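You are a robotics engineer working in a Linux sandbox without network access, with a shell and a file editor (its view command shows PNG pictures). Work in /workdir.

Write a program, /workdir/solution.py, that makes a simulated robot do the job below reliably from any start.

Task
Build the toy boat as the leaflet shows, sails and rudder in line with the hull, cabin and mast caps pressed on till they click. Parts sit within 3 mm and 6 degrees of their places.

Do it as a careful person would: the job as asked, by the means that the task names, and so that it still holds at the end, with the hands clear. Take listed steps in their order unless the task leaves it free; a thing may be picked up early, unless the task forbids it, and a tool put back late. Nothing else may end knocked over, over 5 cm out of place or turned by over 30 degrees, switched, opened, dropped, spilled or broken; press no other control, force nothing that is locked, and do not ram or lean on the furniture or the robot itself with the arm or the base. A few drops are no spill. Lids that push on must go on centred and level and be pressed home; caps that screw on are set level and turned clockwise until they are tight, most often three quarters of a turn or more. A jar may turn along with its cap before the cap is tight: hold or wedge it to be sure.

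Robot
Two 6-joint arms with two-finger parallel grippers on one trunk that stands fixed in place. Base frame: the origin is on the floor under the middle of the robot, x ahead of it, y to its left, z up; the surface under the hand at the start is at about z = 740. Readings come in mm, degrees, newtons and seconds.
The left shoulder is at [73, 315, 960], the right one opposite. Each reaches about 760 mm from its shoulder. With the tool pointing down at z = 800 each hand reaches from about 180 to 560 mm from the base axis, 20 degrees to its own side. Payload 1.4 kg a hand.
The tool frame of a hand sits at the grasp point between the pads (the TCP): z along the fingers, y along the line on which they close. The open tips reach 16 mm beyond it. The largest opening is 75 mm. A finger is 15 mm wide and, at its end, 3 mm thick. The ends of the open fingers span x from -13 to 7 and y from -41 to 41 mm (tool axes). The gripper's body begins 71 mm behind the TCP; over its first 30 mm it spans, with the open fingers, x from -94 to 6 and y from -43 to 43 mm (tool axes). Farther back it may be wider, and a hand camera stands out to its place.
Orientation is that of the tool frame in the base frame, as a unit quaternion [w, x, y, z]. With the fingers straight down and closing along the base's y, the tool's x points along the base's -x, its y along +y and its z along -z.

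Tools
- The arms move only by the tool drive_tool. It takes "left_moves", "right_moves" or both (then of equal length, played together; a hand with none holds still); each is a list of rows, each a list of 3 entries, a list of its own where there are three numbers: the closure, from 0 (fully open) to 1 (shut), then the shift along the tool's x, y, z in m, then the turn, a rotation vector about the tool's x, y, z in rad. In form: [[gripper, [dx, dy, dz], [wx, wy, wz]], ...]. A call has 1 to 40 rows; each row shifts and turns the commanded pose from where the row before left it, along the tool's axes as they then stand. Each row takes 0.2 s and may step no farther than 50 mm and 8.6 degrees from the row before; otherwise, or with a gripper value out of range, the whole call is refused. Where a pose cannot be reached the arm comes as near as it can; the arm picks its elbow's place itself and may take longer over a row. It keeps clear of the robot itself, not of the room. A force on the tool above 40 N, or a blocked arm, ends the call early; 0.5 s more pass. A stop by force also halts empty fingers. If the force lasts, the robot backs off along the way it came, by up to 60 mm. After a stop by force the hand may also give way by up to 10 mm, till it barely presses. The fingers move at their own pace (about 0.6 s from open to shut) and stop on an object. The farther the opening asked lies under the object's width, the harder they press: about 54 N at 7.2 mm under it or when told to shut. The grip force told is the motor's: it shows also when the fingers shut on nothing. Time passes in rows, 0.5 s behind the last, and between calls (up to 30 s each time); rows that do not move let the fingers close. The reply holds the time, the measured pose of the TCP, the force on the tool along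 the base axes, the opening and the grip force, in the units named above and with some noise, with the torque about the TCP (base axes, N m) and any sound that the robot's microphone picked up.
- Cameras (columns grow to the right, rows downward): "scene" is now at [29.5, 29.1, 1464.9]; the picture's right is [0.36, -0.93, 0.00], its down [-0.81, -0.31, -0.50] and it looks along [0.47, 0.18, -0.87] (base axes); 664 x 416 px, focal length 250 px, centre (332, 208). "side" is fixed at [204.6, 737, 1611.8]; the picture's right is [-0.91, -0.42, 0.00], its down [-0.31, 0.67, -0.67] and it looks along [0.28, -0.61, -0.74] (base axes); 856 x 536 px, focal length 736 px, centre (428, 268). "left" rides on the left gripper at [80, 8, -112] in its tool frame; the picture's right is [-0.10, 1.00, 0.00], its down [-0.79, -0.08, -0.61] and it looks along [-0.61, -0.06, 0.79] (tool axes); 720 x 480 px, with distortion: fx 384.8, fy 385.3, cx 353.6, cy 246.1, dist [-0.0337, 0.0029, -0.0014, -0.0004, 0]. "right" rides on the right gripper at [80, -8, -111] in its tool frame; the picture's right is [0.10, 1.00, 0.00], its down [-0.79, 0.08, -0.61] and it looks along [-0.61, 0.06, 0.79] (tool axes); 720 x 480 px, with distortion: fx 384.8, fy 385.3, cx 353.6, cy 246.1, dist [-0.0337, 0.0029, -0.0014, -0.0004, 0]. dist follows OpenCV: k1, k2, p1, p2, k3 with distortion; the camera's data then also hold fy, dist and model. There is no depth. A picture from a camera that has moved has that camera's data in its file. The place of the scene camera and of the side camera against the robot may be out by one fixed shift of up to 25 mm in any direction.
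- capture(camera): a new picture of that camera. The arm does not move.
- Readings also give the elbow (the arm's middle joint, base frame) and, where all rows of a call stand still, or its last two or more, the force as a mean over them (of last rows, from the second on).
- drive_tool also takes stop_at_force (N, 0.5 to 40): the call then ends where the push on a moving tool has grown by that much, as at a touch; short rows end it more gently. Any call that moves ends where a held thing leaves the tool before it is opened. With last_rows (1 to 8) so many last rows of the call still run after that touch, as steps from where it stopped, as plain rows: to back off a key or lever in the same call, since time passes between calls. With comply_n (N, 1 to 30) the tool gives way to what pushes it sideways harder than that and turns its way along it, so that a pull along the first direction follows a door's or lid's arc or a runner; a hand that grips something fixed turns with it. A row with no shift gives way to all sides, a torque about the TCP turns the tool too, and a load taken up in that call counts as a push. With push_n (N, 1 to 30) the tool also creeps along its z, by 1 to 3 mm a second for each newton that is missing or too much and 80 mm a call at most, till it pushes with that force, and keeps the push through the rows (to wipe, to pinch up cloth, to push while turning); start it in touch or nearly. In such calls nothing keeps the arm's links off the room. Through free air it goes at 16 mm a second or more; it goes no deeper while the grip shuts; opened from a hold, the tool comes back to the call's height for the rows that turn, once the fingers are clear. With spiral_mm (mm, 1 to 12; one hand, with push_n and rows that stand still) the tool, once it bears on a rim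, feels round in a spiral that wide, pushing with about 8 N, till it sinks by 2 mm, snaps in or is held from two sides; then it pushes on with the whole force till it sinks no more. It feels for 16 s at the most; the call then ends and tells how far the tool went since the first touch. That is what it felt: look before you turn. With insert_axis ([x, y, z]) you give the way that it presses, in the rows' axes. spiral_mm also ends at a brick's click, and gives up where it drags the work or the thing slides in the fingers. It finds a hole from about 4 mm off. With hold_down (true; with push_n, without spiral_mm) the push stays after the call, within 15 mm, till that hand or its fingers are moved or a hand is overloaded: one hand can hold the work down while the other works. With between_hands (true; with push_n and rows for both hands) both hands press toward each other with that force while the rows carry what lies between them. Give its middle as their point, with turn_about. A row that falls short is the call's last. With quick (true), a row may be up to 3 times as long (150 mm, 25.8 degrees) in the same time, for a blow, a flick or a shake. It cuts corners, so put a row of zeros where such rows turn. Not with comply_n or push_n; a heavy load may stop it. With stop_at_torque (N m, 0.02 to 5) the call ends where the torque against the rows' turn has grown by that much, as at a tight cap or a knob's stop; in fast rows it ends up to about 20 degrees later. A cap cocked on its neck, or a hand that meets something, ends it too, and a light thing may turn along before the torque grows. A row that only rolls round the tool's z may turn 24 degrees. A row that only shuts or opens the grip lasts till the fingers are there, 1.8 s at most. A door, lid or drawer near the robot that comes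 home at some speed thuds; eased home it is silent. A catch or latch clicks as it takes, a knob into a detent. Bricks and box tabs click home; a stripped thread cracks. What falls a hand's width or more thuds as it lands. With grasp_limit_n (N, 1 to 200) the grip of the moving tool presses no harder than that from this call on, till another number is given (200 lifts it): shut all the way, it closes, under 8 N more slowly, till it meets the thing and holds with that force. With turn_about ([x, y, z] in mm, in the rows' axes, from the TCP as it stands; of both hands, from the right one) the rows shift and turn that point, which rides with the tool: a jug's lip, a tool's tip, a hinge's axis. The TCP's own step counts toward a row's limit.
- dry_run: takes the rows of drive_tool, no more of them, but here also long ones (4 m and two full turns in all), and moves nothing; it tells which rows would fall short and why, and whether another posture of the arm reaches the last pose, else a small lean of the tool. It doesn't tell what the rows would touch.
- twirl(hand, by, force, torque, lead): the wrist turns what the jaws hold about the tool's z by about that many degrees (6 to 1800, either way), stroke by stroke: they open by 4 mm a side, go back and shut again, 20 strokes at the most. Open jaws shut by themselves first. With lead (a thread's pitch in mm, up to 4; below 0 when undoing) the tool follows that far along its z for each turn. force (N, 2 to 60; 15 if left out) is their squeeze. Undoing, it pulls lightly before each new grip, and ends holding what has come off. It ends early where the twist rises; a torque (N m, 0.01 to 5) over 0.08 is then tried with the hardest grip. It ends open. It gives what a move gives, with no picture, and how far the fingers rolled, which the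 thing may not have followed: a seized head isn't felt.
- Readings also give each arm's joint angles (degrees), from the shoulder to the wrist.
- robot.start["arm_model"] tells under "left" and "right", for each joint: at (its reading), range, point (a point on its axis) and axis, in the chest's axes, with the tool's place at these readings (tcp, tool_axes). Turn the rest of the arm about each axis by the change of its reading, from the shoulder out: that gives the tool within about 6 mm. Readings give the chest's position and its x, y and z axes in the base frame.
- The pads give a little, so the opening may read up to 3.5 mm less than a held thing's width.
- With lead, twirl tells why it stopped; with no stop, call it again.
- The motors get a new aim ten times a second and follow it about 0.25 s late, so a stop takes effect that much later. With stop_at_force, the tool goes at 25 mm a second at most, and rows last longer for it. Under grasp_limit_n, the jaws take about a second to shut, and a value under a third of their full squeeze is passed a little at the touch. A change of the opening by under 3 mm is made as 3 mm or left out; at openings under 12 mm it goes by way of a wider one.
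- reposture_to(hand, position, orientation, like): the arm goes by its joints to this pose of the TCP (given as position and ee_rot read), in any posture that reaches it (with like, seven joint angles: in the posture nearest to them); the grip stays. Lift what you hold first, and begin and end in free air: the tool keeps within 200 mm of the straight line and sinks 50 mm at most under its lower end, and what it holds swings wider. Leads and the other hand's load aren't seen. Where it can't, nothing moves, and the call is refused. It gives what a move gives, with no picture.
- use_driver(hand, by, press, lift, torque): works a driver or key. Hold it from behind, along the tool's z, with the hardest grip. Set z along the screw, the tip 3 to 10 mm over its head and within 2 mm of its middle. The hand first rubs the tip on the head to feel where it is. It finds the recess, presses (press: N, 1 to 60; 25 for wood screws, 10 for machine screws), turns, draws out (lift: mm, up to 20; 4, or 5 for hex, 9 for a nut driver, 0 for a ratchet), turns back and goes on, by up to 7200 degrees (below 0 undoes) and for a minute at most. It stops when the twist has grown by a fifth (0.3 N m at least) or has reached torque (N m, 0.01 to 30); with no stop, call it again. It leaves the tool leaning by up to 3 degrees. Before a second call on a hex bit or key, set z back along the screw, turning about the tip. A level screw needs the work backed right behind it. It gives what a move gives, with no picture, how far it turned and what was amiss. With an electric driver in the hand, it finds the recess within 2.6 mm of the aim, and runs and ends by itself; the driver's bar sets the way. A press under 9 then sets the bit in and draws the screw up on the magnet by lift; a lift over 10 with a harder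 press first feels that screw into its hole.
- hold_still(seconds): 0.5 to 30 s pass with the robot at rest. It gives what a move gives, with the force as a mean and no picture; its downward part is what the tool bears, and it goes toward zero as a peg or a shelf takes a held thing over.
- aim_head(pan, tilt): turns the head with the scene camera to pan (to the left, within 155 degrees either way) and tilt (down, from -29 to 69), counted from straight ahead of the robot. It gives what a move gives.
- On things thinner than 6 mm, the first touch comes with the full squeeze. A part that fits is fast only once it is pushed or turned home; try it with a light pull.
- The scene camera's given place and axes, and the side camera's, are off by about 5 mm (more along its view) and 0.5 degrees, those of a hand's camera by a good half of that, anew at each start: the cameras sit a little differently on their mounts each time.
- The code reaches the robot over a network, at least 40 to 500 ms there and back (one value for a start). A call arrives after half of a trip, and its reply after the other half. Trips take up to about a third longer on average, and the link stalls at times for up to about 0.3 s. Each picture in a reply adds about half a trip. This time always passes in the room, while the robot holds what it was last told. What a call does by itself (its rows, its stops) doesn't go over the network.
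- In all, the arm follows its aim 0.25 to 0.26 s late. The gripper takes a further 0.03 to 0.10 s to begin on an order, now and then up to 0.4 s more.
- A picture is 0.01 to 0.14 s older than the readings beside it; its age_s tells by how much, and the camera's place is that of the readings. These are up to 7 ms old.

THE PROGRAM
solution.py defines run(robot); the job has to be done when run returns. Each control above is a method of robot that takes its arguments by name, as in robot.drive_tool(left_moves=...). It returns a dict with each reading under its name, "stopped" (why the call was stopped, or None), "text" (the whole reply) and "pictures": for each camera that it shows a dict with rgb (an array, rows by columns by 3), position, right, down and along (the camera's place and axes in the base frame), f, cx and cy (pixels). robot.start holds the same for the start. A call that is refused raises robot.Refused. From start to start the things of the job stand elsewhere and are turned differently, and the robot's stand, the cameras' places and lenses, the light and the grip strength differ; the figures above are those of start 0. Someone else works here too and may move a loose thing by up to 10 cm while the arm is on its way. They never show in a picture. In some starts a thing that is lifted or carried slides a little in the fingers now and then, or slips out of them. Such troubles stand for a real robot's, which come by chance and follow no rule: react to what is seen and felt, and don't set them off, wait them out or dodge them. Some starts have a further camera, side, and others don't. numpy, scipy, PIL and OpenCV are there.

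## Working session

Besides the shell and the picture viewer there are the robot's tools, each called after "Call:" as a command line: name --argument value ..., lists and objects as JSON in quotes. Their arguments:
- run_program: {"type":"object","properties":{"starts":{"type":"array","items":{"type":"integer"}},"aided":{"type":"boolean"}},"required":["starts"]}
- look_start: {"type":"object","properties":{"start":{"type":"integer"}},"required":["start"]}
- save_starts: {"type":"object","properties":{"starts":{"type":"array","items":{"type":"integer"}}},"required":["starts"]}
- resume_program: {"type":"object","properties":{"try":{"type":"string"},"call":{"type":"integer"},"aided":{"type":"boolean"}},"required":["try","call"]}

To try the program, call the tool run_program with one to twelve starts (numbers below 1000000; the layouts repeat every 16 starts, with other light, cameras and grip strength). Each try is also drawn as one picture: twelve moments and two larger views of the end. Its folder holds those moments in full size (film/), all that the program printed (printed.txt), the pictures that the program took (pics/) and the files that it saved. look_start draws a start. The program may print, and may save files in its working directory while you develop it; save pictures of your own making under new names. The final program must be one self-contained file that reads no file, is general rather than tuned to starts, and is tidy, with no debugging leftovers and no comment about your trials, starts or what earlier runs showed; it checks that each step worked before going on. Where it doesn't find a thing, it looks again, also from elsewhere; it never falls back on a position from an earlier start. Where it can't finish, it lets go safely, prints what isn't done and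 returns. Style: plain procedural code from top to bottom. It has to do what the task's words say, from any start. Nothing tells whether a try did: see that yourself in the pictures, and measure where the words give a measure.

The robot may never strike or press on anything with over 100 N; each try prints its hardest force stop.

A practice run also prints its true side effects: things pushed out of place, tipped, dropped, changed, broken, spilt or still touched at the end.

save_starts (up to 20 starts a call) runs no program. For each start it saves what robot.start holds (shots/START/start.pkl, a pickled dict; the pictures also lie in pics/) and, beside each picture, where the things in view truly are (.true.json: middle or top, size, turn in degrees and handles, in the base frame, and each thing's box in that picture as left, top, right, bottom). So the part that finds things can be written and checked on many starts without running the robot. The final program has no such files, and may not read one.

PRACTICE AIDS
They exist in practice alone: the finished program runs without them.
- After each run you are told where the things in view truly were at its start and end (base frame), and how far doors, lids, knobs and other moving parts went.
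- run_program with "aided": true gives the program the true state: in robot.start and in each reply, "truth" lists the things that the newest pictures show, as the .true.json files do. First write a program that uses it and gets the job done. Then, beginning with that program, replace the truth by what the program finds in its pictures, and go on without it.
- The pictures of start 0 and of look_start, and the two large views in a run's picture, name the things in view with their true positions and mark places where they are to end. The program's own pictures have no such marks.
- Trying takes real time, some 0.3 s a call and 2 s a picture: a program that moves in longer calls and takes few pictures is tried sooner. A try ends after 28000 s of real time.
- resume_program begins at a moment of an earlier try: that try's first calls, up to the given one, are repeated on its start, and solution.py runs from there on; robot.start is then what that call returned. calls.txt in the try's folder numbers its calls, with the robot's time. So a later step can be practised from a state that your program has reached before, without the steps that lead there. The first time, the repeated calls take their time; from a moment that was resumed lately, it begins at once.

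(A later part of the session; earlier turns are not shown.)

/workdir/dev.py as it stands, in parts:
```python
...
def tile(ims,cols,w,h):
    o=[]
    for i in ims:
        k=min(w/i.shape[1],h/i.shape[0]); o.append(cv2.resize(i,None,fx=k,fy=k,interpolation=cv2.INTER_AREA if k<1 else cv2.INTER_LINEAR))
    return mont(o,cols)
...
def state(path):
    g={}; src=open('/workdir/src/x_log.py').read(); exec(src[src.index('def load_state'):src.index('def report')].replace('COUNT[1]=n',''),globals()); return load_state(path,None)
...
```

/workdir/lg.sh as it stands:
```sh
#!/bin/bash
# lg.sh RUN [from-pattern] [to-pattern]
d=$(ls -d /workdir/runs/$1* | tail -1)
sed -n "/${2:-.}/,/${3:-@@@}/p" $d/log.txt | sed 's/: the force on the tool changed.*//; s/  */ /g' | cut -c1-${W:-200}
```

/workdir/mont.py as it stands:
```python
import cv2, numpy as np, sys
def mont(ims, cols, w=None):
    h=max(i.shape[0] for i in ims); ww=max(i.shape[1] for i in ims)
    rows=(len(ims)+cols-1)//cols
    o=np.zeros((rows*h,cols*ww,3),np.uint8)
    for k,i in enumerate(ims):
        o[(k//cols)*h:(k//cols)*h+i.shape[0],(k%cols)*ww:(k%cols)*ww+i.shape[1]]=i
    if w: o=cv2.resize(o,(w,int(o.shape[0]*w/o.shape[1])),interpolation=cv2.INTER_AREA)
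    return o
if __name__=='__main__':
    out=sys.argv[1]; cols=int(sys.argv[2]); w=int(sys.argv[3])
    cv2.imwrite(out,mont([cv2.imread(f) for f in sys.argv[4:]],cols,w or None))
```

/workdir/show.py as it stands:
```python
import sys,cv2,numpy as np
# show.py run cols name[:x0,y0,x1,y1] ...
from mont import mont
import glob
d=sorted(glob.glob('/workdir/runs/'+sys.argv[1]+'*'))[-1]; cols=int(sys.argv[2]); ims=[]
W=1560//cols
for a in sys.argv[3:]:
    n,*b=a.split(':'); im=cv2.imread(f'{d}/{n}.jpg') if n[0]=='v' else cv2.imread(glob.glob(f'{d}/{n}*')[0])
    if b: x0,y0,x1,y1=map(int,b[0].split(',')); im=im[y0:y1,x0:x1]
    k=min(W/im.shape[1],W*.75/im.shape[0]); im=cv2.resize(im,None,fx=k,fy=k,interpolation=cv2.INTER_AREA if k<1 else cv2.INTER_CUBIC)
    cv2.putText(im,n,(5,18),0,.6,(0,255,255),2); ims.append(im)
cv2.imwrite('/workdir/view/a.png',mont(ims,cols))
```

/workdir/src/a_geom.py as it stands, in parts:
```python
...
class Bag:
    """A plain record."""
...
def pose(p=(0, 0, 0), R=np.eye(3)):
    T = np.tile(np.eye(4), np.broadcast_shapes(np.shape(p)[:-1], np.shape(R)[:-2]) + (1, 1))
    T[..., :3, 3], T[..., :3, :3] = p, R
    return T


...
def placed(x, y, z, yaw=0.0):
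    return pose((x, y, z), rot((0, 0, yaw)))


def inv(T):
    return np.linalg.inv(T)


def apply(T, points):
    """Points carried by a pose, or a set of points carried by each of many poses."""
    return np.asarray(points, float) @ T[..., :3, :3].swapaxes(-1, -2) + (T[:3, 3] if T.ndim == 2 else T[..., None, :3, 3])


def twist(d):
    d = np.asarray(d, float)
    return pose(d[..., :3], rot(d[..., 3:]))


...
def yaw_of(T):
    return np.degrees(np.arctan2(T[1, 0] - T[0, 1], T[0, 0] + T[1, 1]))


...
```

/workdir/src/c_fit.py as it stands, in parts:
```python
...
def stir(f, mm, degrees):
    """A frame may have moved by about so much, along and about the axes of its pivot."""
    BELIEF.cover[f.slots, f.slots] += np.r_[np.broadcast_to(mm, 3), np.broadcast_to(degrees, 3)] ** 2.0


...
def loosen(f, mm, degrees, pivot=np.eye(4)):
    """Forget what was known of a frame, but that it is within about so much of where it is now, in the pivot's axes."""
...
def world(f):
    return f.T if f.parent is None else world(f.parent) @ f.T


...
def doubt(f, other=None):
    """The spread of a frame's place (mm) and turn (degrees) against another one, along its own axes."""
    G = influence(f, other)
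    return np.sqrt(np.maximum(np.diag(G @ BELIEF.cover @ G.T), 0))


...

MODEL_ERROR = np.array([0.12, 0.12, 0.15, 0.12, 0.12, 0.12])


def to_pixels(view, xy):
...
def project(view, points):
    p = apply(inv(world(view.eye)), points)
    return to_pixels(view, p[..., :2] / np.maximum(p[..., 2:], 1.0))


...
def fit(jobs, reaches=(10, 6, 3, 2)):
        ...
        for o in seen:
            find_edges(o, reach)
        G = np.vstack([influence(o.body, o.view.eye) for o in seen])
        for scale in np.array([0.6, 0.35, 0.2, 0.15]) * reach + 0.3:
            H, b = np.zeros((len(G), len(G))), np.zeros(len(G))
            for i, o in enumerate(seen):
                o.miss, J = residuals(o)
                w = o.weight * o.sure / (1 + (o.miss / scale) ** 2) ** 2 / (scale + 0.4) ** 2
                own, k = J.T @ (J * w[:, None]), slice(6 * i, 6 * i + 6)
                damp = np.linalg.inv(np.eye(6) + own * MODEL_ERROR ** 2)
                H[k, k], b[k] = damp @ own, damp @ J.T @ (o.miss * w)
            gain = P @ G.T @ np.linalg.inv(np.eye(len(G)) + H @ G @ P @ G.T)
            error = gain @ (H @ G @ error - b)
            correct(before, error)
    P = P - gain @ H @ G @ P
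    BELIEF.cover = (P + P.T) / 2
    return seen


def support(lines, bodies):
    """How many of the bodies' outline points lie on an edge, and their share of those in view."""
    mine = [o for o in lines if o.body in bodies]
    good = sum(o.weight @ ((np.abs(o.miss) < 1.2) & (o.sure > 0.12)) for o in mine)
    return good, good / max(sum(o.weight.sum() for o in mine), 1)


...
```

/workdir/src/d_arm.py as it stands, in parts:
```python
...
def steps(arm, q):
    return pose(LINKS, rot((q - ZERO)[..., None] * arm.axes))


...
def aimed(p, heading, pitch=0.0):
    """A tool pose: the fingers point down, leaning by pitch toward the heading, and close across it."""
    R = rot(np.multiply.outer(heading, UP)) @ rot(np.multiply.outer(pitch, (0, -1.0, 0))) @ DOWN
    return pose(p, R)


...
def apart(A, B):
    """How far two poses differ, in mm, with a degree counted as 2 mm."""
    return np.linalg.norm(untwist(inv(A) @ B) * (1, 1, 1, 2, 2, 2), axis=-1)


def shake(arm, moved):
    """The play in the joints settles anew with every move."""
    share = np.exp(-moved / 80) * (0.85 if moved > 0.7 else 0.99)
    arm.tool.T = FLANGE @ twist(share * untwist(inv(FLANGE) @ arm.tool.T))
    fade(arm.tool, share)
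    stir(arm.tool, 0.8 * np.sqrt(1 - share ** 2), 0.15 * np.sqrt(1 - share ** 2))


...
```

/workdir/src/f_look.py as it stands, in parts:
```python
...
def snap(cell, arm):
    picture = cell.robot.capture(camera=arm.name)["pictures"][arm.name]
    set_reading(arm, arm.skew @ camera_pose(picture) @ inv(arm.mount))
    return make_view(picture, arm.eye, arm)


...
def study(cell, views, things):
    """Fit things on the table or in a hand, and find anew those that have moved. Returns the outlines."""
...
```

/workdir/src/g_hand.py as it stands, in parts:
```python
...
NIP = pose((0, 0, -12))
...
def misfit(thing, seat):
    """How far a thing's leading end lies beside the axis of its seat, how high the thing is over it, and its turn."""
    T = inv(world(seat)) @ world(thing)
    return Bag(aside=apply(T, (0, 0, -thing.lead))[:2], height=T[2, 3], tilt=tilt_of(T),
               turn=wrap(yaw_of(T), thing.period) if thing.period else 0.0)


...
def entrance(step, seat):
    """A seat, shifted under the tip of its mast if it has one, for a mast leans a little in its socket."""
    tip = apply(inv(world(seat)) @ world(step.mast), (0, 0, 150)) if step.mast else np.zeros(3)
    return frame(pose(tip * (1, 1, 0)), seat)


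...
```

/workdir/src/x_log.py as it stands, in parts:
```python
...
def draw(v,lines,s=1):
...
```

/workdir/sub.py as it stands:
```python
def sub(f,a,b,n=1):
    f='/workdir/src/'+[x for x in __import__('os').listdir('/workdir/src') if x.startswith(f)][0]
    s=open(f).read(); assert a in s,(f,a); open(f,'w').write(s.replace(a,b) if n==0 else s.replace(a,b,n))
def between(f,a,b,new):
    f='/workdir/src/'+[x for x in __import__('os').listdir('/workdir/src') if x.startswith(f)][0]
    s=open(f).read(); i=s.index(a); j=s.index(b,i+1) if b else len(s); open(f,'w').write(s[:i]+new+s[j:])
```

```bash
cd /workdir; ./lg.sh 019 '^.355 ' '^.406 ' | cut -c1-260; python show.py 019 2 v035_0 v035_1 v038_0 v038_1
```

```text
[355 457] look v027 hull 72/0.97 cabin 30/0.69 mast 0/0.00 mast 6/0.18 red_sail 80/0.59 white_sail 116/0.91 || hull 31/0.97 life_ring 24/0.96 mast 18/0.69 mast 11/0.44 red_sail 114/0.88 white_sail 106
[355 457] seen on white sail hull 222.0 0.90
[355 457] result white sail [-0.5 0.4] 0.5 2.3 1.7 False
[355 457] == state sail
[355 458] plan mast cap right 0.9 [ 0. -28. 0.] 75.1 [ 0. 0. 11.]
[358 463] look v028 mast_cap 56/1.00
[360 465] look v029 mast_cap 52/0.87
[362 465] at grip mast cap [-0.4 -0.2 -0.3 -0. -0.3 -0.5]
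[363 466] gripped 16.7 18
[365 468] look v030 mast_cap 41/1.00
[365 468] in hand [-0.9 0.1 3.1] 28.9 0.2
[369 478] look v031 mast_cap 39/1.00 hull 112/0.97 cabin 43/0.96 life_ring 15/0.88 mast 11/0.39 red_sail 110/0.93 white_sail 33/0.89 rudder 14/0.93 || mast_cap 11/0.73 hull 27/0.77 mast 4/0.25 mast 5/
[369 478] in hand [-0.1 0.1 1.5] 28.5 -0.2
[369 478] off [-2.9 -0.5] 22.7 0.7 0.0 False [1.1 0.4 0.6]
[373 483] look v032 mast_cap 39/1.00 hull 118/0.98 cabin 56/0.92 life_ring 15/0.88 mast 15/0.71 red_sail 126/0.95 white_sail 28/0.85 rudder 18/1.00 || mast_cap 10/0.71 hull 26/0.72 mast 7/0.47 mast 7/
[374 485] says left hand out of reach, approached as far as the arm can: row 3 (row 3: the arm would meet the robot's body; short by 15.0 mm and 1.0 degrees)
[374 485] travel left 4 [ 15. 13.6 104.9 62.7 25.5 -89.6] [ 65.1 -72.2 33.6 -6.1 90.4 115.3] None
[377 491] look v033 mast_cap 38/1.00 hull 118/0.98 cabin 60/0.97 life_ring 18/0.90 mast 16/0.73 red_sail 125/0.95 white_sail 28/0.88 rudder 18/1.00 || mast_cap 13/0.48 mast 21/0.88 mast 8/0.20 red_sai
[377 491] off [-1.3 0.6] 4.7 0.9 0.0 False [0.9 0.3 0.5]
[381 496] look v034 mast_cap 39/1.00 hull 120/0.98 cabin 57/0.95 life_ring 14/0.88 mast 24/0.89 red_sail 126/0.97 white_sail 37/0.95 rudder 16/1.00 || mast_cap 9/0.36 mast 20/0.83 mast 9/0.20 red_sail
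[384 503] look v035 mast_cap 38/0.95 hull 121/0.98 cabin 58/0.95 life_ring 14/0.88 mast 19/0.83 red_sail 117/0.91 white_sail 35/0.95 rudder 16/1.00 || mast_cap 2/0.14 hull 23/0.66 mast 7/0.47 mast 2/0
[384 503] off [ 0.7 -0.9] 4.7 0.9 0.0 False [0.9 0.3 0.5]
[388 507] look v036 mast_cap 38/0.95 hull 121/0.97 cabin 67/0.99 life_ring 14/0.82 mast 18/0.78 red_sail 116/0.94 white_sail 33/0.89 rudder 16/1.00 || mast_cap 5/0.33 hull 21/0.62 mast 7/0.47 mast 3/0
[391 515] look v037 mast_cap 34/0.94 hull 123/0.98 cabin 66/0.99 life_ring 15/0.88 mast 17/0.74 red_sail 115/0.93 white_sail 35/0.97 rudder 16/1.00 || mast_cap 16/0.57 mast 19/0.79 mast 9/0.22 red_sai
[391 515] off [ 0.6 -0.6] 4.5 0.2 0.0 False [0.8 0.3 0.4]
[394 519] look v038 mast_cap 35/0.97 hull 124/0.98 cabin 69/0.97 life_ring 17/0.89 mast 10/0.62 red_sail 70/0.54 white_sail 36/0.90 rudder 15/1.00 || mast_cap 12/0.43 mast 18/0.95 mast 8/0.24 red_sail
[397 533] look v039 mast_cap 34/0.94 hull 124/0.98 cabin 69/0.97 life_ring 16/0.84 mast 11/0.65 red_sail 62/0.48 white_sail 36/0.90 rudder 15/1.00 || mast_cap 6/0.38 hull 20/0.61 mast 0/0.00 mast 7/0.
[397 533] off [ 3.6 -1.1] -2.5 1.0 0.0 False [0.8 0.3 0.4]
[398 537] pressed 10 6.1 [-0.7 -2.8 10.1]
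[399 540] pressed 17 5.0 [-1.6 -3.9 17.4]
[400 543] pressed 24 0.7 [-2.5 -6.2 23. ]
[401 547] pressed 30 -3.5 [-5. -8. 28.2]
[403 550] truth mast cap [472. 89. 756.] -78.0 115
[403 550] says heard: thud, thud
[404 550] truth mast cap [449. 62. 749.] -21.0 88
[406 552] look v040 hull 115/0.98 cabin 38/1.00 life_ring 19/0.95 mast_cap 1/0.02 mast 5/0.36 red_sail 15/0.19 white_sail 48/0.94 rudder 15/0.94 || hull 19/0.56 mast_cap 2/0.08 mast 2/1.00 mast 7/0.37
```

View /workdir/view/a.png

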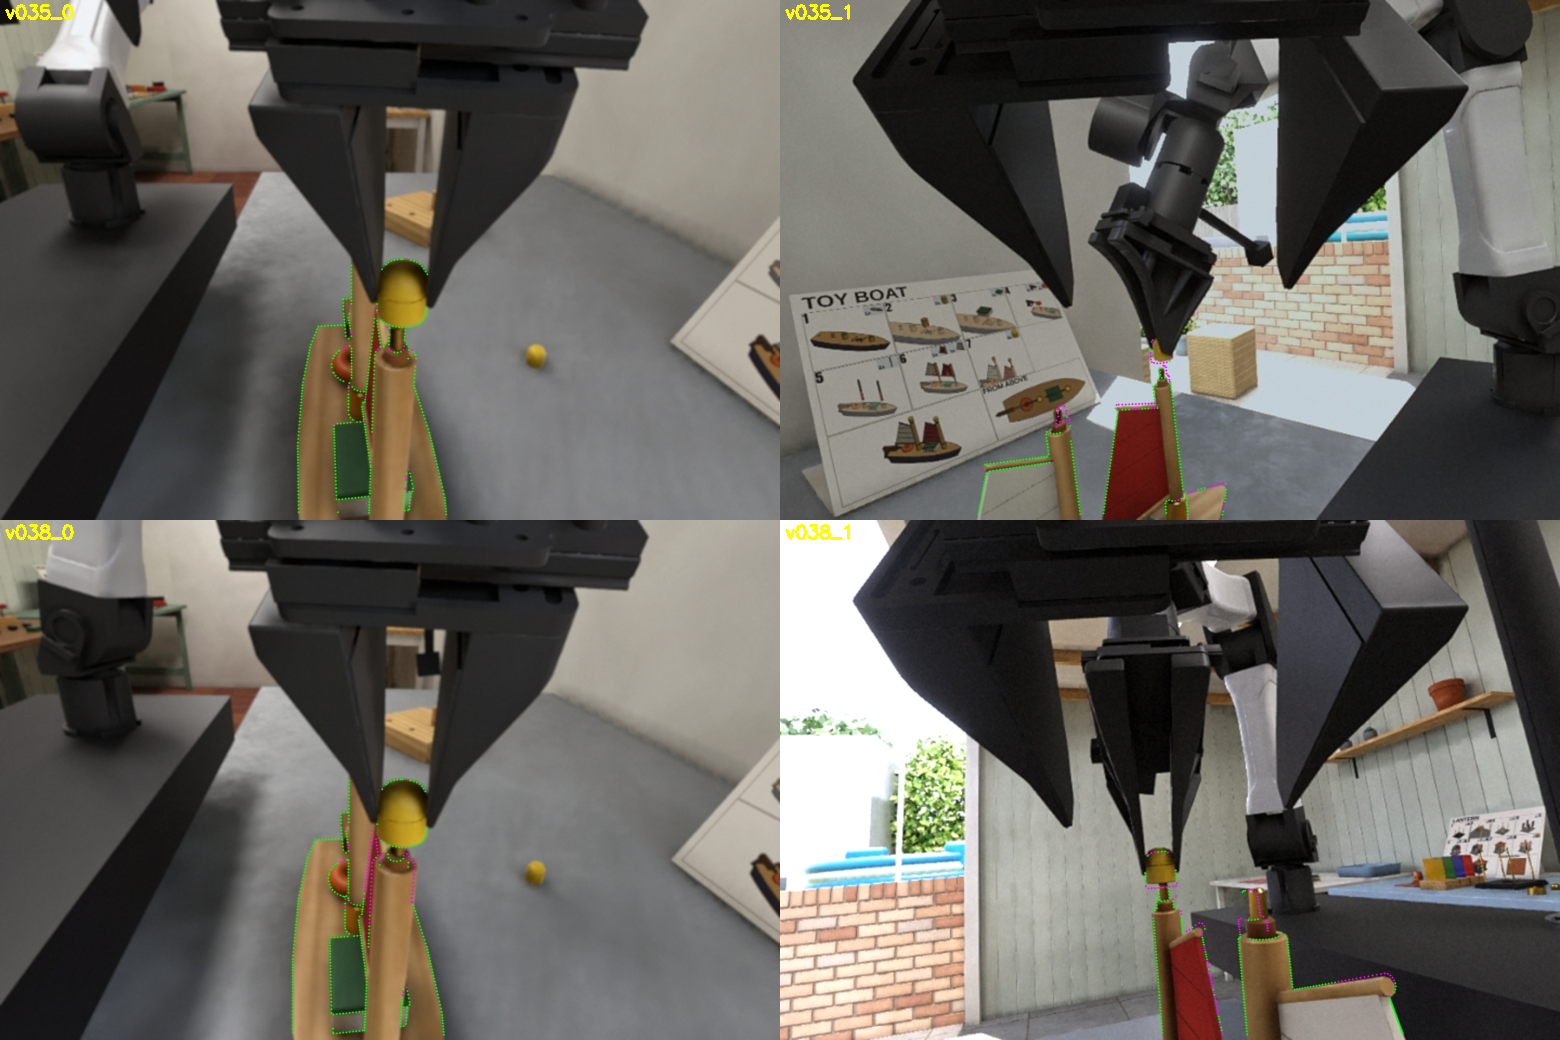

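```bash
cd /workdir; python show.py 019 4 v031_0:600,420,900,760 v031_1:560,520,860,860 v033_1:560,520,860,860 v035_1:560,520,860,860 v037_0:600,420,900,760 v037_1:560,520,860,860 v039_0:600,420,900,760 v039_1:560,520,860,860; ls runs/019_start11/pics | head -120 | tr '\n' ' '; sed -n 350,410p runs/019_start11/calls.txt | cut -c1-150
```

```text
288_right.json 288_right.png 294_left.json 294_left.png 296_left.json 296_left.png 301_left.json 301_left.png 305_left.json 305_left.png 306_right.json 306_right.png 309_left.json 309_left.png 310_right.json 310_right.png 313_left.json 313_left.png 314_right.json 314_right.png 316_left.json 316_left.png 317_right.json 317_right.png 320_left.json 320_left.png 321_right.json 321_right.png 325_left.json 325_left.png 326_right.json 326_right.png 329_left.json 329_left.png 330_right.json 330_right.png 332_left.json 332_left.png 333_right.json 333_right.png 335_left.json 335_left.png 336_right.json 336_right.png 339_left.json 339_left.png 340_right.json 340_right.png 343_left.json 343_left.png 344_right.json 344_right.png 348_left.json 348_left.png 349_right.json 349_right.png 352_left.json 352_left.png 353_right.json 353_right.png 356_left.json 356_left.png 359_left.json 359_left.png 364_left.json 364_left.png 368_left.json 368_left.png 369_right.json 369_right.png 372_left.json 372_left.png 373_right.json 373_right.png 376_left.json 376_left.png 377_right.json 377_right.png 379_left.json 379_left.png 380_right.json 380_right.png 383_left.json 383_left.png 384_right.json 384_right.png 387_left.json 387_left.png 388_right.json 388_right.png 392_left.json 392_left.png 393_right.json 393_right.png 396_left.json 396_left.png 397_right.json 397_right.png 400_right.json 400_right.png 402_right.json 402_right.png 407_right.json 407_right.png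 411_right.json 411_right.png 412_left.json 412_left.png 415_right.json 415_right.png 416_left.json 416_left.png 419_right.json 419_right.png 420_left.json 420_left.png 423_right.json 423_right.png 424_left.json 424_left.png 350 517.5 s capture
351 517.6 s capture
352 519.1 s drive_tool
353 520.2 s drive_tool
354 520.3 s capture
355 520.4 s capture
356 526.7 s drive_tool
357 530.9 s drive_tool
358 531.0 s capture
359 532.1 s drive_tool
360 532.1 s capture
361 533.0 s drive_tool
362 534.0 s drive_tool
363 534.9 s drive_tool
364 536.9 s drive_tool
365 537.0 s capture
366 539.9 s drive_tool
367 545.2 s drive_tool
368 545.3 s capture
369 545.4 s capture
370 547.3 s drive_tool
371 549.0 s drive_tool
372 549.1 s capture
373 549.2 s capture
374 551.0 s drive_tool
375 556.1 s drive_tool
376 556.1 s capture
377 556.2 s capture
378 557.8 s drive_tool
379 559.5 s drive_tool
380 559.6 s capture
381 559.7 s capture
382 566.4 s drive_tool
383 566.4 s capture
384 566.5 s capture
385 568.1 s drive_tool
386 569.9 s drive_tool
387 570.0 s capture
388 570.0 s capture
389 576.2 s drive_tool
390 576.3 s capture
391 576.4 s capture
392 578.8 s drive_tool
393 578.8 s capture
394 578.9 s capture
395 585.6 s drive_tool
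396 585.7 s capture
397 585.9 s capture
398 588.1 s drive_tool
399 589.9 s drive_tool
400 591.7 s drive_tool
401 593.5 s drive_tool
402 594.3 s drive_tool
403 595.3 s drive_tool
404 596.5 s drive_tool
405 596.5 s capture
406 596.6 s capture
407 602.5 s drive_tool
408 604.8 s drive_tool
409 604.8 s capture
410 608.5 s drive_tool
```

View /workdir/view/a.png

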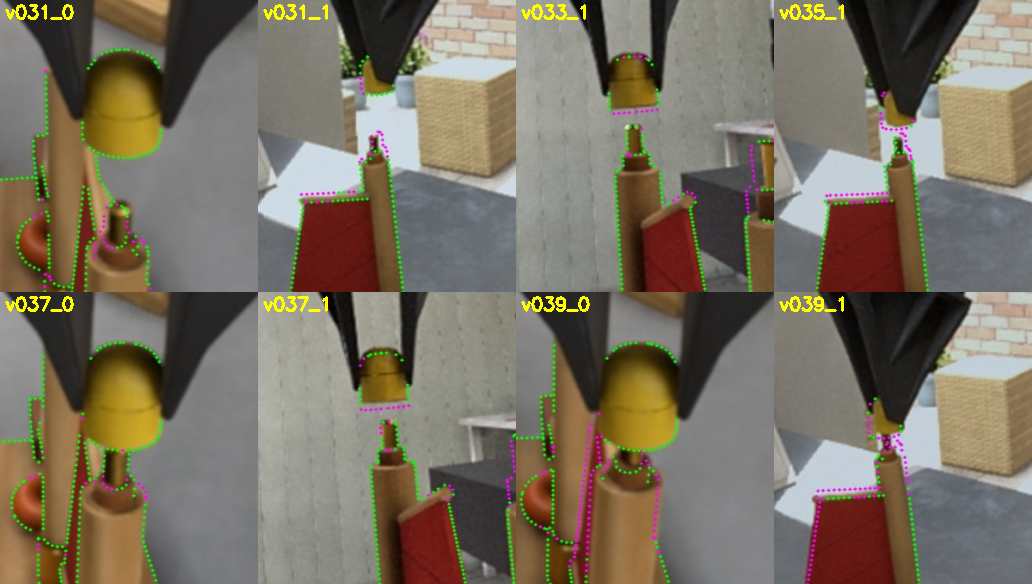

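```bash
cd /workdir; ls runs; for d in $(grep -l 'plan mast cap' runs/*/log.txt); do echo == $d; sed -n '/plan mast cap/,$p' $d | grep -E '\] (off|pressed|result|in hand|plan|  says|at grip|gripped)' | sed 's/: the force on the tool changed.*//; s/  */ /g' | cut -c1-150 | head -60; done
```

```text
002_start1
004_start1
005_start0
006_start0
006_start8
007_start1
007_start7
008_start13
009_start13
010_start13
011_start13
012_start13
013_start13
014_start13
015_start13
016_start13
017_start11
017_start2
017_start4
017_start8
018_start4
019_start11
== runs/016_start13/log.txt
[346 543] plan mast cap right 1.2 [ 0. -36. 0.] 74.9 18
[354 555] at grip mast cap [-0.2 -0.1 -0.5 -0.2 -0.1 0. ]
[355 556] gripped 16.7 18
[357 559] in hand [-0.6 0.1 0.6] 33.7
[361 572] in hand [ 0.2 -0.1 -1.1] 35.4
[361 572] off [-1.4 -4.1] 25.8 1.8 0.0 False [0.8 0.4 0.4]
[365 579] off [-4.7 2.4] 5.3 0.4 0.0 False [1. 0.5 0.3]
[369 585] off [-2.2 -0.4] 2.4 0.2 0.0 False [0.9 0.4 0.3]
[373 591] off [-0. 1.] 3.8 0.2 0.0 False [0.7 0.4 0.3]
[377 599] off [-0.7 0.1] -5.7 0.3 0.0 False [0.7 0.4 0.3]
[378 605] pressed 10 0.5 [-1.4 -1.7 12.2]
[379 610] says heard: snap
[379 610] pressed 17 -1.9 [-1.6 -3.9 17.5]
[384 618] result mast cap [-4.6 0.2] 1.3 0.3 0.0 (np.float64(89.0), np.float64(0.956989247311828)) True
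[384 619] plan mast cap left 0.9 [ 0. -20. 0.] -45.1 18
[391 629] at grip mast cap [-1.4 1.3 -1.8 0.2 -0. 0.3]
[392 630] gripped 16.6 18
[394 633] in hand [-0.9 -0.1 2.5] 19.6
[398 646] in hand [ 0.2 -0. 0.5] 18.0
[398 646] off [-0.7 -2.6] 28.3 1.7 0.0 False [0.5 0.4 0.4]
[402 653] off [-0.5 -0.6] 4.8 0.5 0.0 False [0.6 0.7 0.4]
[404 658] says stopped in row 9 (left hand)
[406 660] off [ 1.5 -0.9] 0.8 0.2 0.0 True [0.6 0.9 0.4]
[410 667] off [-0.6 -2.9] 3.4 0.3 0.0 False [0.5 0.5 0.3]
[414 673] off [ 0.4 -0.6] 3.1 0.5 0.0 False [0.5 0.4 0.3]
[418 682] off [-0.1 -0.1] -4.7 0.2 0.0 False [0.7 1.1 0.3]
[419 688] pressed 10 0.8 [-0.4 0.2 11.1]
[420 692] says heard: snap
[420 692] pressed 17 -1.2 [ 0. -0.4 17. ]
[425 699] result mast cap [-4.1 -1.8] 1.5 0.6 0.0 (np.float64(81.0), np.float64(0.9642857142857143)) True
== runs/019_start11/log.txt
[355 458] plan mast cap right 0.9 [ 0. -28. 0.] 75.1 [ 0. 0. 11.]
[362 465] at grip mast cap [-0.4 -0.2 -0.3 -0. -0.3 -0.5]
[363 466] gripped 16.7 18
[365 468] in hand [-0.9 0.1 3.1] 28.9 0.2
[369 478] in hand [-0.1 0.1 1.5] 28.5 -0.2
[369 478] off [-2.9 -0.5] 22.7 0.7 0.0 False [1.1 0.4 0.6]
[374 485] says left hand out of reach, approached as far as the arm can: row 3 (row 3: the arm would meet the robot's body; short by 15.0 mm and 1.0 d
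[377 491] off [-1.3 0.6] 4.7 0.9 0.0 False [0.9 0.3 0.5]
[384 503] off [ 0.7 -0.9] 4.7 0.9 0.0 False [0.9 0.3 0.5]
[391 515] off [ 0.6 -0.6] 4.5 0.2 0.0 False [0.8 0.3 0.4]
[397 533] off [ 3.6 -1.1] -2.5 1.0 0.0 False [0.8 0.3 0.4]
[398 537] pressed 10 6.1 [-0.7 -2.8 10.1]
[399 540] pressed 17 5.0 [-1.6 -3.9 17.4]
[400 543] pressed 24 0.7 [-2.5 -6.2 23. ]
[401 547] pressed 30 -3.5 [-5. -8. 28.2]
[403 550] says heard: thud, thud
[422 577] plan mast cap right 0.9 [ 0. -28. 0.] 75.2 [ 0. 0. 11.]
[430 592] plan mast cap right 0.9 [ 0. -28. 0.] 75.2 [ 0. 0. 11.]
[442 609] plan mast cap right 0.9 [ 0. -28. 0.] 75.2 [ 0. 0. 11.]
[450 624] plan mast cap right 0.9 [ 0. -28. 0.] 75.2 [ 0. 0. 11.]
[462 641] plan mast cap right 0.9 [ 0. -28. 0.] 75.2 [ 0. 0. 11.]
[470 654] plan mast cap right 0.9 [ 0. -28. 0.] 75.2 [ 0. 0. 11.]
```

```bash
cd /workdir; ls -la runs/019_start11/state_0355_sail.pkl; cat runs/019_start11/pics/368_left.json; ls runs/019_start11/pics | tail -30 | tr '\n' ' '; cat > rp.py <<'E'
from dev import *
from PIL import Image
def pic(run,name):
    f=glob.glob(f'/workdir/runs/{run}*/pics/{name}.json')[0]; d=json.load(open(f)); d['rgb']=np.array(Image.open(f[:-5]+'.png').convert('RGB')); return d
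def feed(cell,run,names):
    views=[]
    for n in names:
        arm=cell.arms['right' in n]; p=pic(run,n); before=arm.reading
        cell.robot=Bag(capture=lambda camera:{'pictures':{camera:p}})
        v=snap(cell,arm); shake(arm,apart(before,arm.reading)); views.append(v)
    return views
def opening(arm,o):
    arm.opening=o
    for f,s in zip(arm.fingers,(1,-1)): f.T=pose((0,s*o/2,0))
E
```

```text
-rw-r--r-- 1 agent agent 589584 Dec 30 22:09 runs/019_start11/state_0355_sail.pkl
{"position": [259.5, 192.4, 1122.9], "right": [0.9086, 0.4161, 0.036], "down": [0.156, -0.418, 0.895], "along": [0.3875, -0.8075, -0.4447], "f": 384.8, "cx": 353.6, "cy": 246.1, "fy": 385.3, "dist": [-0.0337, 0.0029, -0.0014, -0.0004, 0], "model": "radial", "age_s": 0.036}483_left.json 483_left.png 487_right.json 487_right.png 489_right.json 489_right.png 491_right.json 491_right.png 494_left.json 494_left.png 497_right.json 497_right.png 499_right.json 499_right.png 501_right.json 501_right.png 505_left.json 505_left.png 508_right.json 508_right.png 510_right.json 510_right.png 512_right.json 512_right.png 515_left.json 515_left.png 519_right.json 519_right.png 521_right.json 521_right.png 
```

```bash
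cd /workdir; ls rp.py; grep -c capture runs/019_start11/calls.txt; ls runs/019_start11/pics/*.png | wc -l; python - <<'E'
import glob,os
calls=[int(l.split()[0]) for l in open('/workdir/runs/019_start11/calls.txt') if 'capture' in l and l[0].isdigit()]
p=sorted(os.path.basename(f)[:-4] for f in glob.glob('/workdir/runs/019_start11/pics/*.png'))
print([(c,n) for c,n in zip(calls[-len(p):],p) if 350<c<425])
E
```

```text
rp.py
202
99
[(351, '393_right'), (354, '396_left'), (355, '397_right'), (358, '400_right'), (360, '402_right'), (365, '407_right'), (368, '411_right'), (369, '412_left'), (372, '415_right'), (373, '416_left'), (376, '419_right'), (377, '420_left'), (380, '423_right'), (381, '424_left'), (383, '426_right'), (384, '427_left'), (387, '430_right'), (388, '431_left'), (390, '434_right'), (391, '435_left'), (393, '437_right'), (394, '438_left'), (396, '440_right'), (397, '441_left'), (405, '449_right'), (406, '450_left'), (409, '453_right'), (411, '456_right'), (413, '458_right'), (415, '460_right'), (417, '462_right'), (419, '464_right'), (422, '467_right'), (424, '469_right')]
```

```bash
cd /workdir; export OPENBLAS_NUM_THREADS=1; cp -r src old/src_ctx6; python - <<'E'
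from sub import *
sub('c_','''                own, k = J.T @ (J * w[:, None]), slice(6 * i, 6 * i + 6)
''','''                J = J - w @ J / (w.sum() + EDGE_BIAS ** -2) * (1 - (1 + w.sum() * EDGE_BIAS ** 2) ** -0.5) / (1 - 1 / (1 + w.sum() * EDGE_BIAS ** 2) + 1e-9)
                own, k = J.T @ (J * w[:, None]), slice(6 * i, 6 * i + 6)
''')
E
cp old/src_ctx6/c_fit.py src/c_fit.py
python - <<'E'
from sub import *
sub('c_','''                own, k = J.T @ (J * w[:, None]), slice(6 * i, 6 * i + 6)
                damp = np.linalg.inv(np.eye(6) + own * MODEL_ERROR ** 2)
                H[k, k], b[k] = damp @ own, damp @ J.T @ (o.miss * w)
''','''                weighted, k = w[:, None] * (J - w @ J / (w.sum() + EDGE_BIAS ** -2)), slice(6 * i, 6 * i + 6)
                damp = np.linalg.inv(np.eye(6) + weighted.T @ J * MODEL_ERROR ** 2)
                H[k, k], b[k] = damp @ weighted.T @ J, damp @ weighted.T @ o.miss
''')
sub('c_','''MODEL_ERROR = np.array([0.12, 0.12, 0.15, 0.12, 0.12, 0.12])
''','''MODEL_ERROR = np.array([0.12, 0.12, 0.15, 0.12, 0.12, 0.12])
EDGE_BIAS = 0.7  # pixels by which blur and shade may widen or narrow a whole outline
''')
E
cat > t_cap.py <<'E'
from rp import *
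import rp,dev
def go(bias,tie,show=None):
    dev.EDGE_BIAS=bias
    cell=state('/workdir/runs/019_start11/state_0355_sail.pkl'); L,R=cell.arms; cap=min(cell.caps,key=lambda c:c.T[0,3] if 0 else 0); st=cell.steps[8]; cap=st.part
    if tie:
        for m,s in zip(cell.masts,cell.sails):
            y=yaw_of(inv(world(m))@world(s)); stir(m,.1,(1,1,0)); s.parent=m; s.T=placed(0,0,26,y)@twist((0,0,0,0,-.6,0)); loosen(s,(.4,.4,.4),(.3,.3,3))
    opening(R,36)
    for n,mm in (('400_right',4),('402_right',1)):
        v=feed(cell,'019',[n]); stir(cap,(mm,mm,0),0); study(cell,v,[cap])
    v=feed(cell,'019',['407_right']); opening(R,16.7)
    cap.parent,cap.T=R.tool,inv(aimed((0,0,11),0,28)@NIP); loosen(cap,(1.5,.7,1.5),(1.5,2,3),inv(cap.T)@inv(NIP)); R.held=cap; R.way=cap.holds[0]
    def lal(v,things,mm):
        stir(cap,mm*np.array([1,.1,1]),mm*np.array([.2,1.4,.2])); return study(cell,v,[cap]+things)
    lal(v,[],3); print('in hand',apply(NIP@cap.T,(0,0,11)))
    ims=[]
    for i,(a,b) in enumerate([(411,412),(415,416),(419,420),(423,424),(426,427),(430,431),(434,435),(437,438),(440,441)]):
        v=feed(cell,'019',[f'{a}_right',f'{b}_left'])
        if i==0: stir(cell.hull,(3,3,0),(0,0,1.5))
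        else: stir(st.mast,.1,(.35,.35,0)); stir(cell.hull,(.4,.4,0),(0,0,.2))
        lines=lal(v,[cell.hull],3 if i==0 else .3); off=misfit(cap,entrance(st,st.seat))
        print(31+i,'hand',apply(NIP@cap.T,(0,0,11)),'off',off.aside,round(off.height-st.mouth,1),'doubt',doubt(cap,st.mast)[:3],'lean',entrance(st,st.seat).T[:2,3],
          ['%d/%.2f'%support([o for o in lines if o.view is w],[b]) for w in v for b in (cap,st.mast,cell.sails[0])])
        c=project(v[1],world(cap)[None,:3,3])[0]
        ims.append(draw(v[1],lines,4,(c[0]-40,c[1]-30,c[0]+40,c[1]+50) if 0 else (max(c[0]-40,0),max(c[1]-55,0),c[0]+40,c[1]+25),True))
    if show: cv2.imwrite('/workdir/view/a.png',tile(ims,5,312,312))
if __name__=='__main__':
    go(1e-3,False); go(.7,False); go(.7,True,True)
E
python t_cap.py
```

```text
in hand [-0.94  0.12  3.08]
31 hand [-0.02  0.09  1.33] off [ 3.05 -0.26] 22.8 doubt [1.07 0.36 0.54] lean [-3.78 -0.22] ['41/1.00', '11/0.39', '109/0.93', '11/0.73', '3/0.19', '92/0.81']
32 hand [0.31 0.07 0.86] off [ 1.64 -0.86] 5.4 doubt [0.96 0.42 0.5 ] lean [-3.72  0.74] ['39/0.97', '16/0.73', '126/0.95', '12/0.86', '7/0.47', '94/0.83']
33 hand [0.42 0.06 0.64] off [ 2.04 -1.2 ] 5.4 doubt [0.8  0.32 0.38] lean [-3.59  0.81] ['41/1.00', '19/0.83', '124/0.95', '24/0.96', '19/0.79', '92/0.92']
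34 hand [0.59 0.03 0.26] off [0.74 0.98] 6.4 doubt [0.84 0.32 0.35] lean [-3.46  0.84] ['32/0.82', '24/0.89', '127/0.98', '23/0.96', '19/0.79', '91/0.92']
35 hand [0.63 0.04 0.28] off [1.1  0.54] 5.9 doubt [0.79 0.39 0.38] lean [-3.69  1.02] ['32/0.84', '19/0.83', '120/0.94', '9/0.64', '5/0.33', '91/0.82']
36 hand [0.72 0.05 0.11] off [1.99 0.28] 6.2 doubt [0.8  0.39 0.41] lean [-4.39  1.12] ['29/0.81', '15/0.68', '117/0.94', '12/0.80', '9/0.64', '87/0.78']
37 hand [ 0.81  0.03 -0.08] off [2.33 0.08] 6.0 doubt [0.85 0.31 0.35] lean [-4.55  1.09] ['29/0.71', '16/0.70', '115/0.93', '25/1.00', '22/0.92', '93/0.92']
38 hand [ 0.88  0.03 -0.19] off [-0.01  1.1 ] -0.7 doubt [0.94 0.33 0.34] lean [-4.63  1.85] ['27/0.71', '14/0.74', '72/0.56', '22/0.96', '19/0.90', '59/0.59']
39 hand [ 0.89  0.03 -0.15] off [0.32 0.8 ] -0.8 doubt [0.83 0.39 0.38] lean [-5.02  2.11] ['27/0.71', '13/0.72', '68/0.52', '10/0.71', '4/0.40', '55/0.50']
in hand [-0.24  0.07  1.91]
31 hand [0.33 0.13 1.11] off [ 4.11 -0.48] 23.1 doubt [1.06 0.39 0.53] lean [-3.79 -0.23] ['41/1.00', '11/0.39', '107/0.92', '14/1.00', '2/0.12', '93/0.82']
32 hand [0.61 0.12 0.78] off [ 2.61 -1.11] 5.8 doubt [1.01 0.43 0.5 ] lean [-3.71  0.69] ['39/1.00', '19/0.79', '124/0.95', '13/1.00', '7/0.47', '97/0.86']
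33 hand [0.75 0.11 0.52] off [ 2.96 -1.46] 5.9 doubt [1.01 0.32 0.38] lean [-3.73  0.84] ['42/1.00', '20/0.80', '126/0.95', '26/1.00', '19/0.79', '91/0.91']
34 hand [0.81 0.09 0.28] off [1.64 0.75] 6.8 doubt [1.01 0.32 0.38] lean [-3.54  0.83] ['36/0.95', '19/0.79', '121/0.97', '22/0.92', '19/0.79', '91/0.91']
35 hand [0.96 0.11 0.2 ] off [2.01 0.37] 6.2 doubt [0.89 0.39 0.39] lean [-3.61  0.92] ['35/0.95', '20/0.83', '121/0.96', '15/1.00', '7/0.47', '88/0.79']
36 hand [0.97 0.11 0.17] off [2.2  0.26] 6.4 doubt [0.91 0.39 0.45] lean [-3.78  0.88] ['35/0.95', '18/0.82', '116/0.93', '14/1.00', '7/0.47', '92/0.83']
37 hand [1.01 0.11 0.04] off [2.14 0.17] 6.3 doubt [0.9  0.32 0.35] lean [-3.53  0.73] ['36/0.90', '18/0.75', '118/0.94', '25/1.00', '23/0.96', '92/0.92']
38 hand [ 1.02  0.1  -0.07] off [-0.24  1.36] -0.6 doubt [0.94 0.36 0.36] lean [-3.71  1.35] ['34/0.97', '12/0.71', '79/0.62', '24/1.00', '20/0.95', '90/0.90']
39 hand [ 1.07  0.1  -0.05] off [-0.18  0.95] -0.7 doubt [1.02 0.4  0.4 ] lean [-3.75  1.67] ['34/0.94', '15/0.83', '73/0.57', '11/0.79', '1/0.10', '55/0.50']
in hand [-0.24  0.07  1.91]
31 hand [0.14 0.15 1.44] off [ 5.21 -1.97] 22.8 doubt [1.08 0.44 0.51] lean [-5.13  1.08] ['42/1.00', '20/0.67', '97/0.87', '14/1.00', '11/0.73', '88/0.84']
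32 hand [0.44 0.16 1.09] off [ 3.88 -1.62] 5.4 doubt [0.89 0.36 0.48] lean [-5.13  1.13] ['39/1.00', '18/0.75', '109/0.84', '13/1.00', '10/0.67', '90/0.86']
33 hand [0.56 0.13 0.81] off [ 4.15 -1.84] 5.6 doubt [1.   0.29 0.36] lean [-5.27  1.27] ['40/1.00', '14/0.58', '128/0.96', '26/1.00', '22/0.85', '97/0.99']
34 hand [0.65 0.12 0.58] off [3.41 0.22] 6.5 doubt [0.92 0.28 0.36] lean [-5.56  1.42] ['35/0.92', '15/0.60', '121/0.95', '22/0.88', '22/0.85', '94/0.95']
35 hand [0.83 0.13 0.45] off [3.4  0.21] 5.9 doubt [0.74 0.3  0.37] lean [-5.19  1.06] ['35/0.90', '17/0.63', '111/0.88', '16/1.00', '9/0.60', '89/0.84']
36 hand [0.85 0.14 0.43] off [3.29 0.06] 6.1 doubt [0.71 0.31 0.41] lean [-5.06  1.09] ['34/0.94', '16/0.64', '113/0.92', '15/1.00', '9/0.60', '94/0.89']
37 hand [0.89 0.14 0.32] off [ 3.45 -0.12] 5.9 doubt [0.78 0.26 0.31] lean [-5.    1.01] ['32/0.89', '16/0.64', '113/0.91', '25/1.00', '23/0.92', '96/0.98']
38 hand [0.88 0.12 0.28] off [0.74 0.65] -1.0 doubt [0.84 0.25 0.34] lean [-4.91  2.51] ['34/0.97', '13/0.72', '114/0.89', '22/0.96', '19/0.83', '90/0.92']
39 hand [0.87 0.14 0.43] off [2.02 0.13] -1.1 doubt [0.74 0.29 0.37] lean [-6.31  3.28] ['33/0.97', '11/0.61', '120/0.95', '10/0.77', '4/0.40', '83/0.80']
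```

View /workdir/view/a.png

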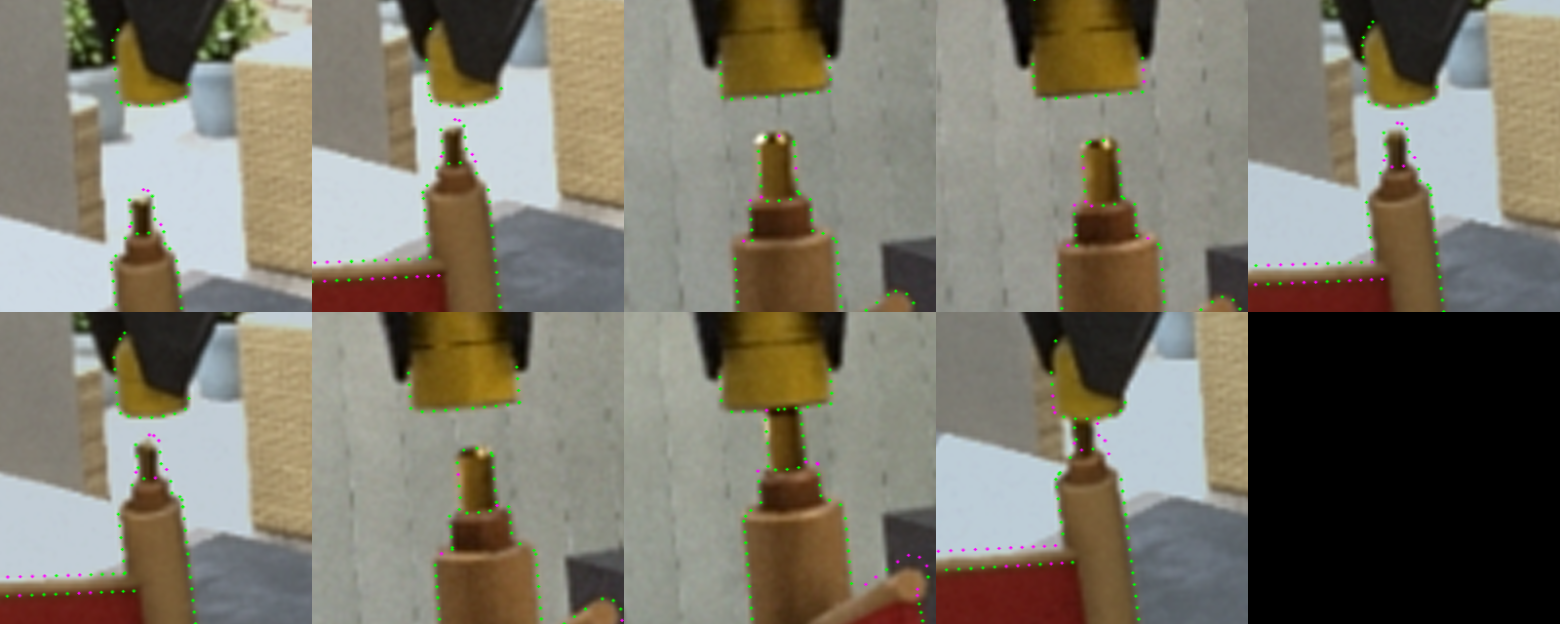

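```bash
cd /workdir; for d in runs/017*/log.txt runs/016*/log.txt runs/013*/log.txt; do echo == $d; sed -n '/plan cabin/,/result cabin/p' $d | grep -E '\] (off|pressed|result|plan|  says heard)' | sed 's/  */ /g' | cut -c1-150 | tail -22; done
```

```text
== runs/017_start11/log.txt
[77 154] plan cabin right 1.9 [ 0. -36. 0.] 90.3 43
[91 181] off [-1.8 -3.4] 23.3 0.4 0.3 False [0.4 0.2 0.2]
[95 187] off [ 0.7 -0.5] 6.6 0.1 -0.1 False [0.3 0.2 0.2]
[99 192] off [ 0.7 -0.6] -0.4 0.1 -0.2 True [0.4 0.2 0.2]
[103 198] off [-0.3 0.1] -3.6 0.0 -0.2 False [0.4 0.2 0.2]
[104 201] pressed 10 0.6 [ 0.6 -3.7 8.3]
[105 204] says heard: snap
[105 204] pressed 17 -1.6 [-1. -8.6 16.7]
[110 209] result cabin [ 0.3 -0.1] 0.3 0.5 -0.5 True
== runs/017_start2/log.txt
[73 151] plan cabin right 1.1 [ 31.3 -0. 177.3] -104.7 43
[88 184] off [4.8 0.7] 24.5 0.4 -0.4 False [0.3 0.2 0.2]
[92 189] off [-1.1 0.7] 5.8 0.2 0.1 False [0.3 0.2 0.2]
[96 194] off [0. 0.2] 0.5 0.2 0.1 True [0.3 0.2 0.2]
[100 201] off [ 0. -0.6] 0.2 0.3 0.1 True [0.3 0.2 0.2]
[104 207] off [ 0.3 -1. ] 0.3 0.2 0.2 True [0.3 0.2 0.2]
[108 214] off [ 0.4 -0.7] 0.2 0.3 0.1 True [0.3 0.2 0.2]
[112 220] off [-0.4 -0.5] 0.4 0.3 0.1 True [0.3 0.2 0.2]
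[116 226] off [ 0.5 -0.9] 0.1 0.3 -0.2 True [0.3 0.2 0.2]
[120 232] off [0.5 0.7] 0.4 0.5 -0.3 True [0.3 0.2 0.2]
[124 239] off [0.3 0.3] 0.3 0.2 -0.0 True [0.3 0.2 0.2]
[128 246] off [0.6 0.2] -3.7 0.1 0.1 False [0.3 0.2 0.2]
[129 248] pressed 10 0.8 [-3.2 -4.2 10.7]
[130 251] pressed 17 -0.3 [-2.6 -3.8 18.7]
[131 254] says heard: snap
[131 254] pressed 24 -2.2 [-3. -5.5 24.4]
[137 260] result cabin [0.3 0. ] 0.5 0.9 -0.5 True
== runs/017_start4/log.txt
[69 139] plan cabin right 1.1 [ 0. -20. 0.] 75.0 43
[83 168] off [-1.7 -1.2] 23.7 0.8 -0.3 False [0.3 0.2 0.2]
[87 174] off [ 1.4 -0.4] 6.1 0.5 0.2 False [0.3 0.2 0.2]
[91 180] off [1.2 1.2] 0.2 0.3 0.3 True [0.3 0.2 0.2]
[95 186] off [ 0.4 -0.1] 4.3 0.4 0.1 False [0.3 0.2 0.2]
[99 193] off [-0.3 -0.1] -3.8 0.1 0.2 True [0.3 0.2 0.2]
[100 196] says heard: snap
[100 196] pressed 10 -0.3 [ 2.1 0.2 12.4]
[105 202] result cabin [ 0. -0.] 0.4 0.4 -0.3 True
== runs/017_start8/log.txt
== runs/016_start13/log.txt
== runs/013_start13/log.txt
```

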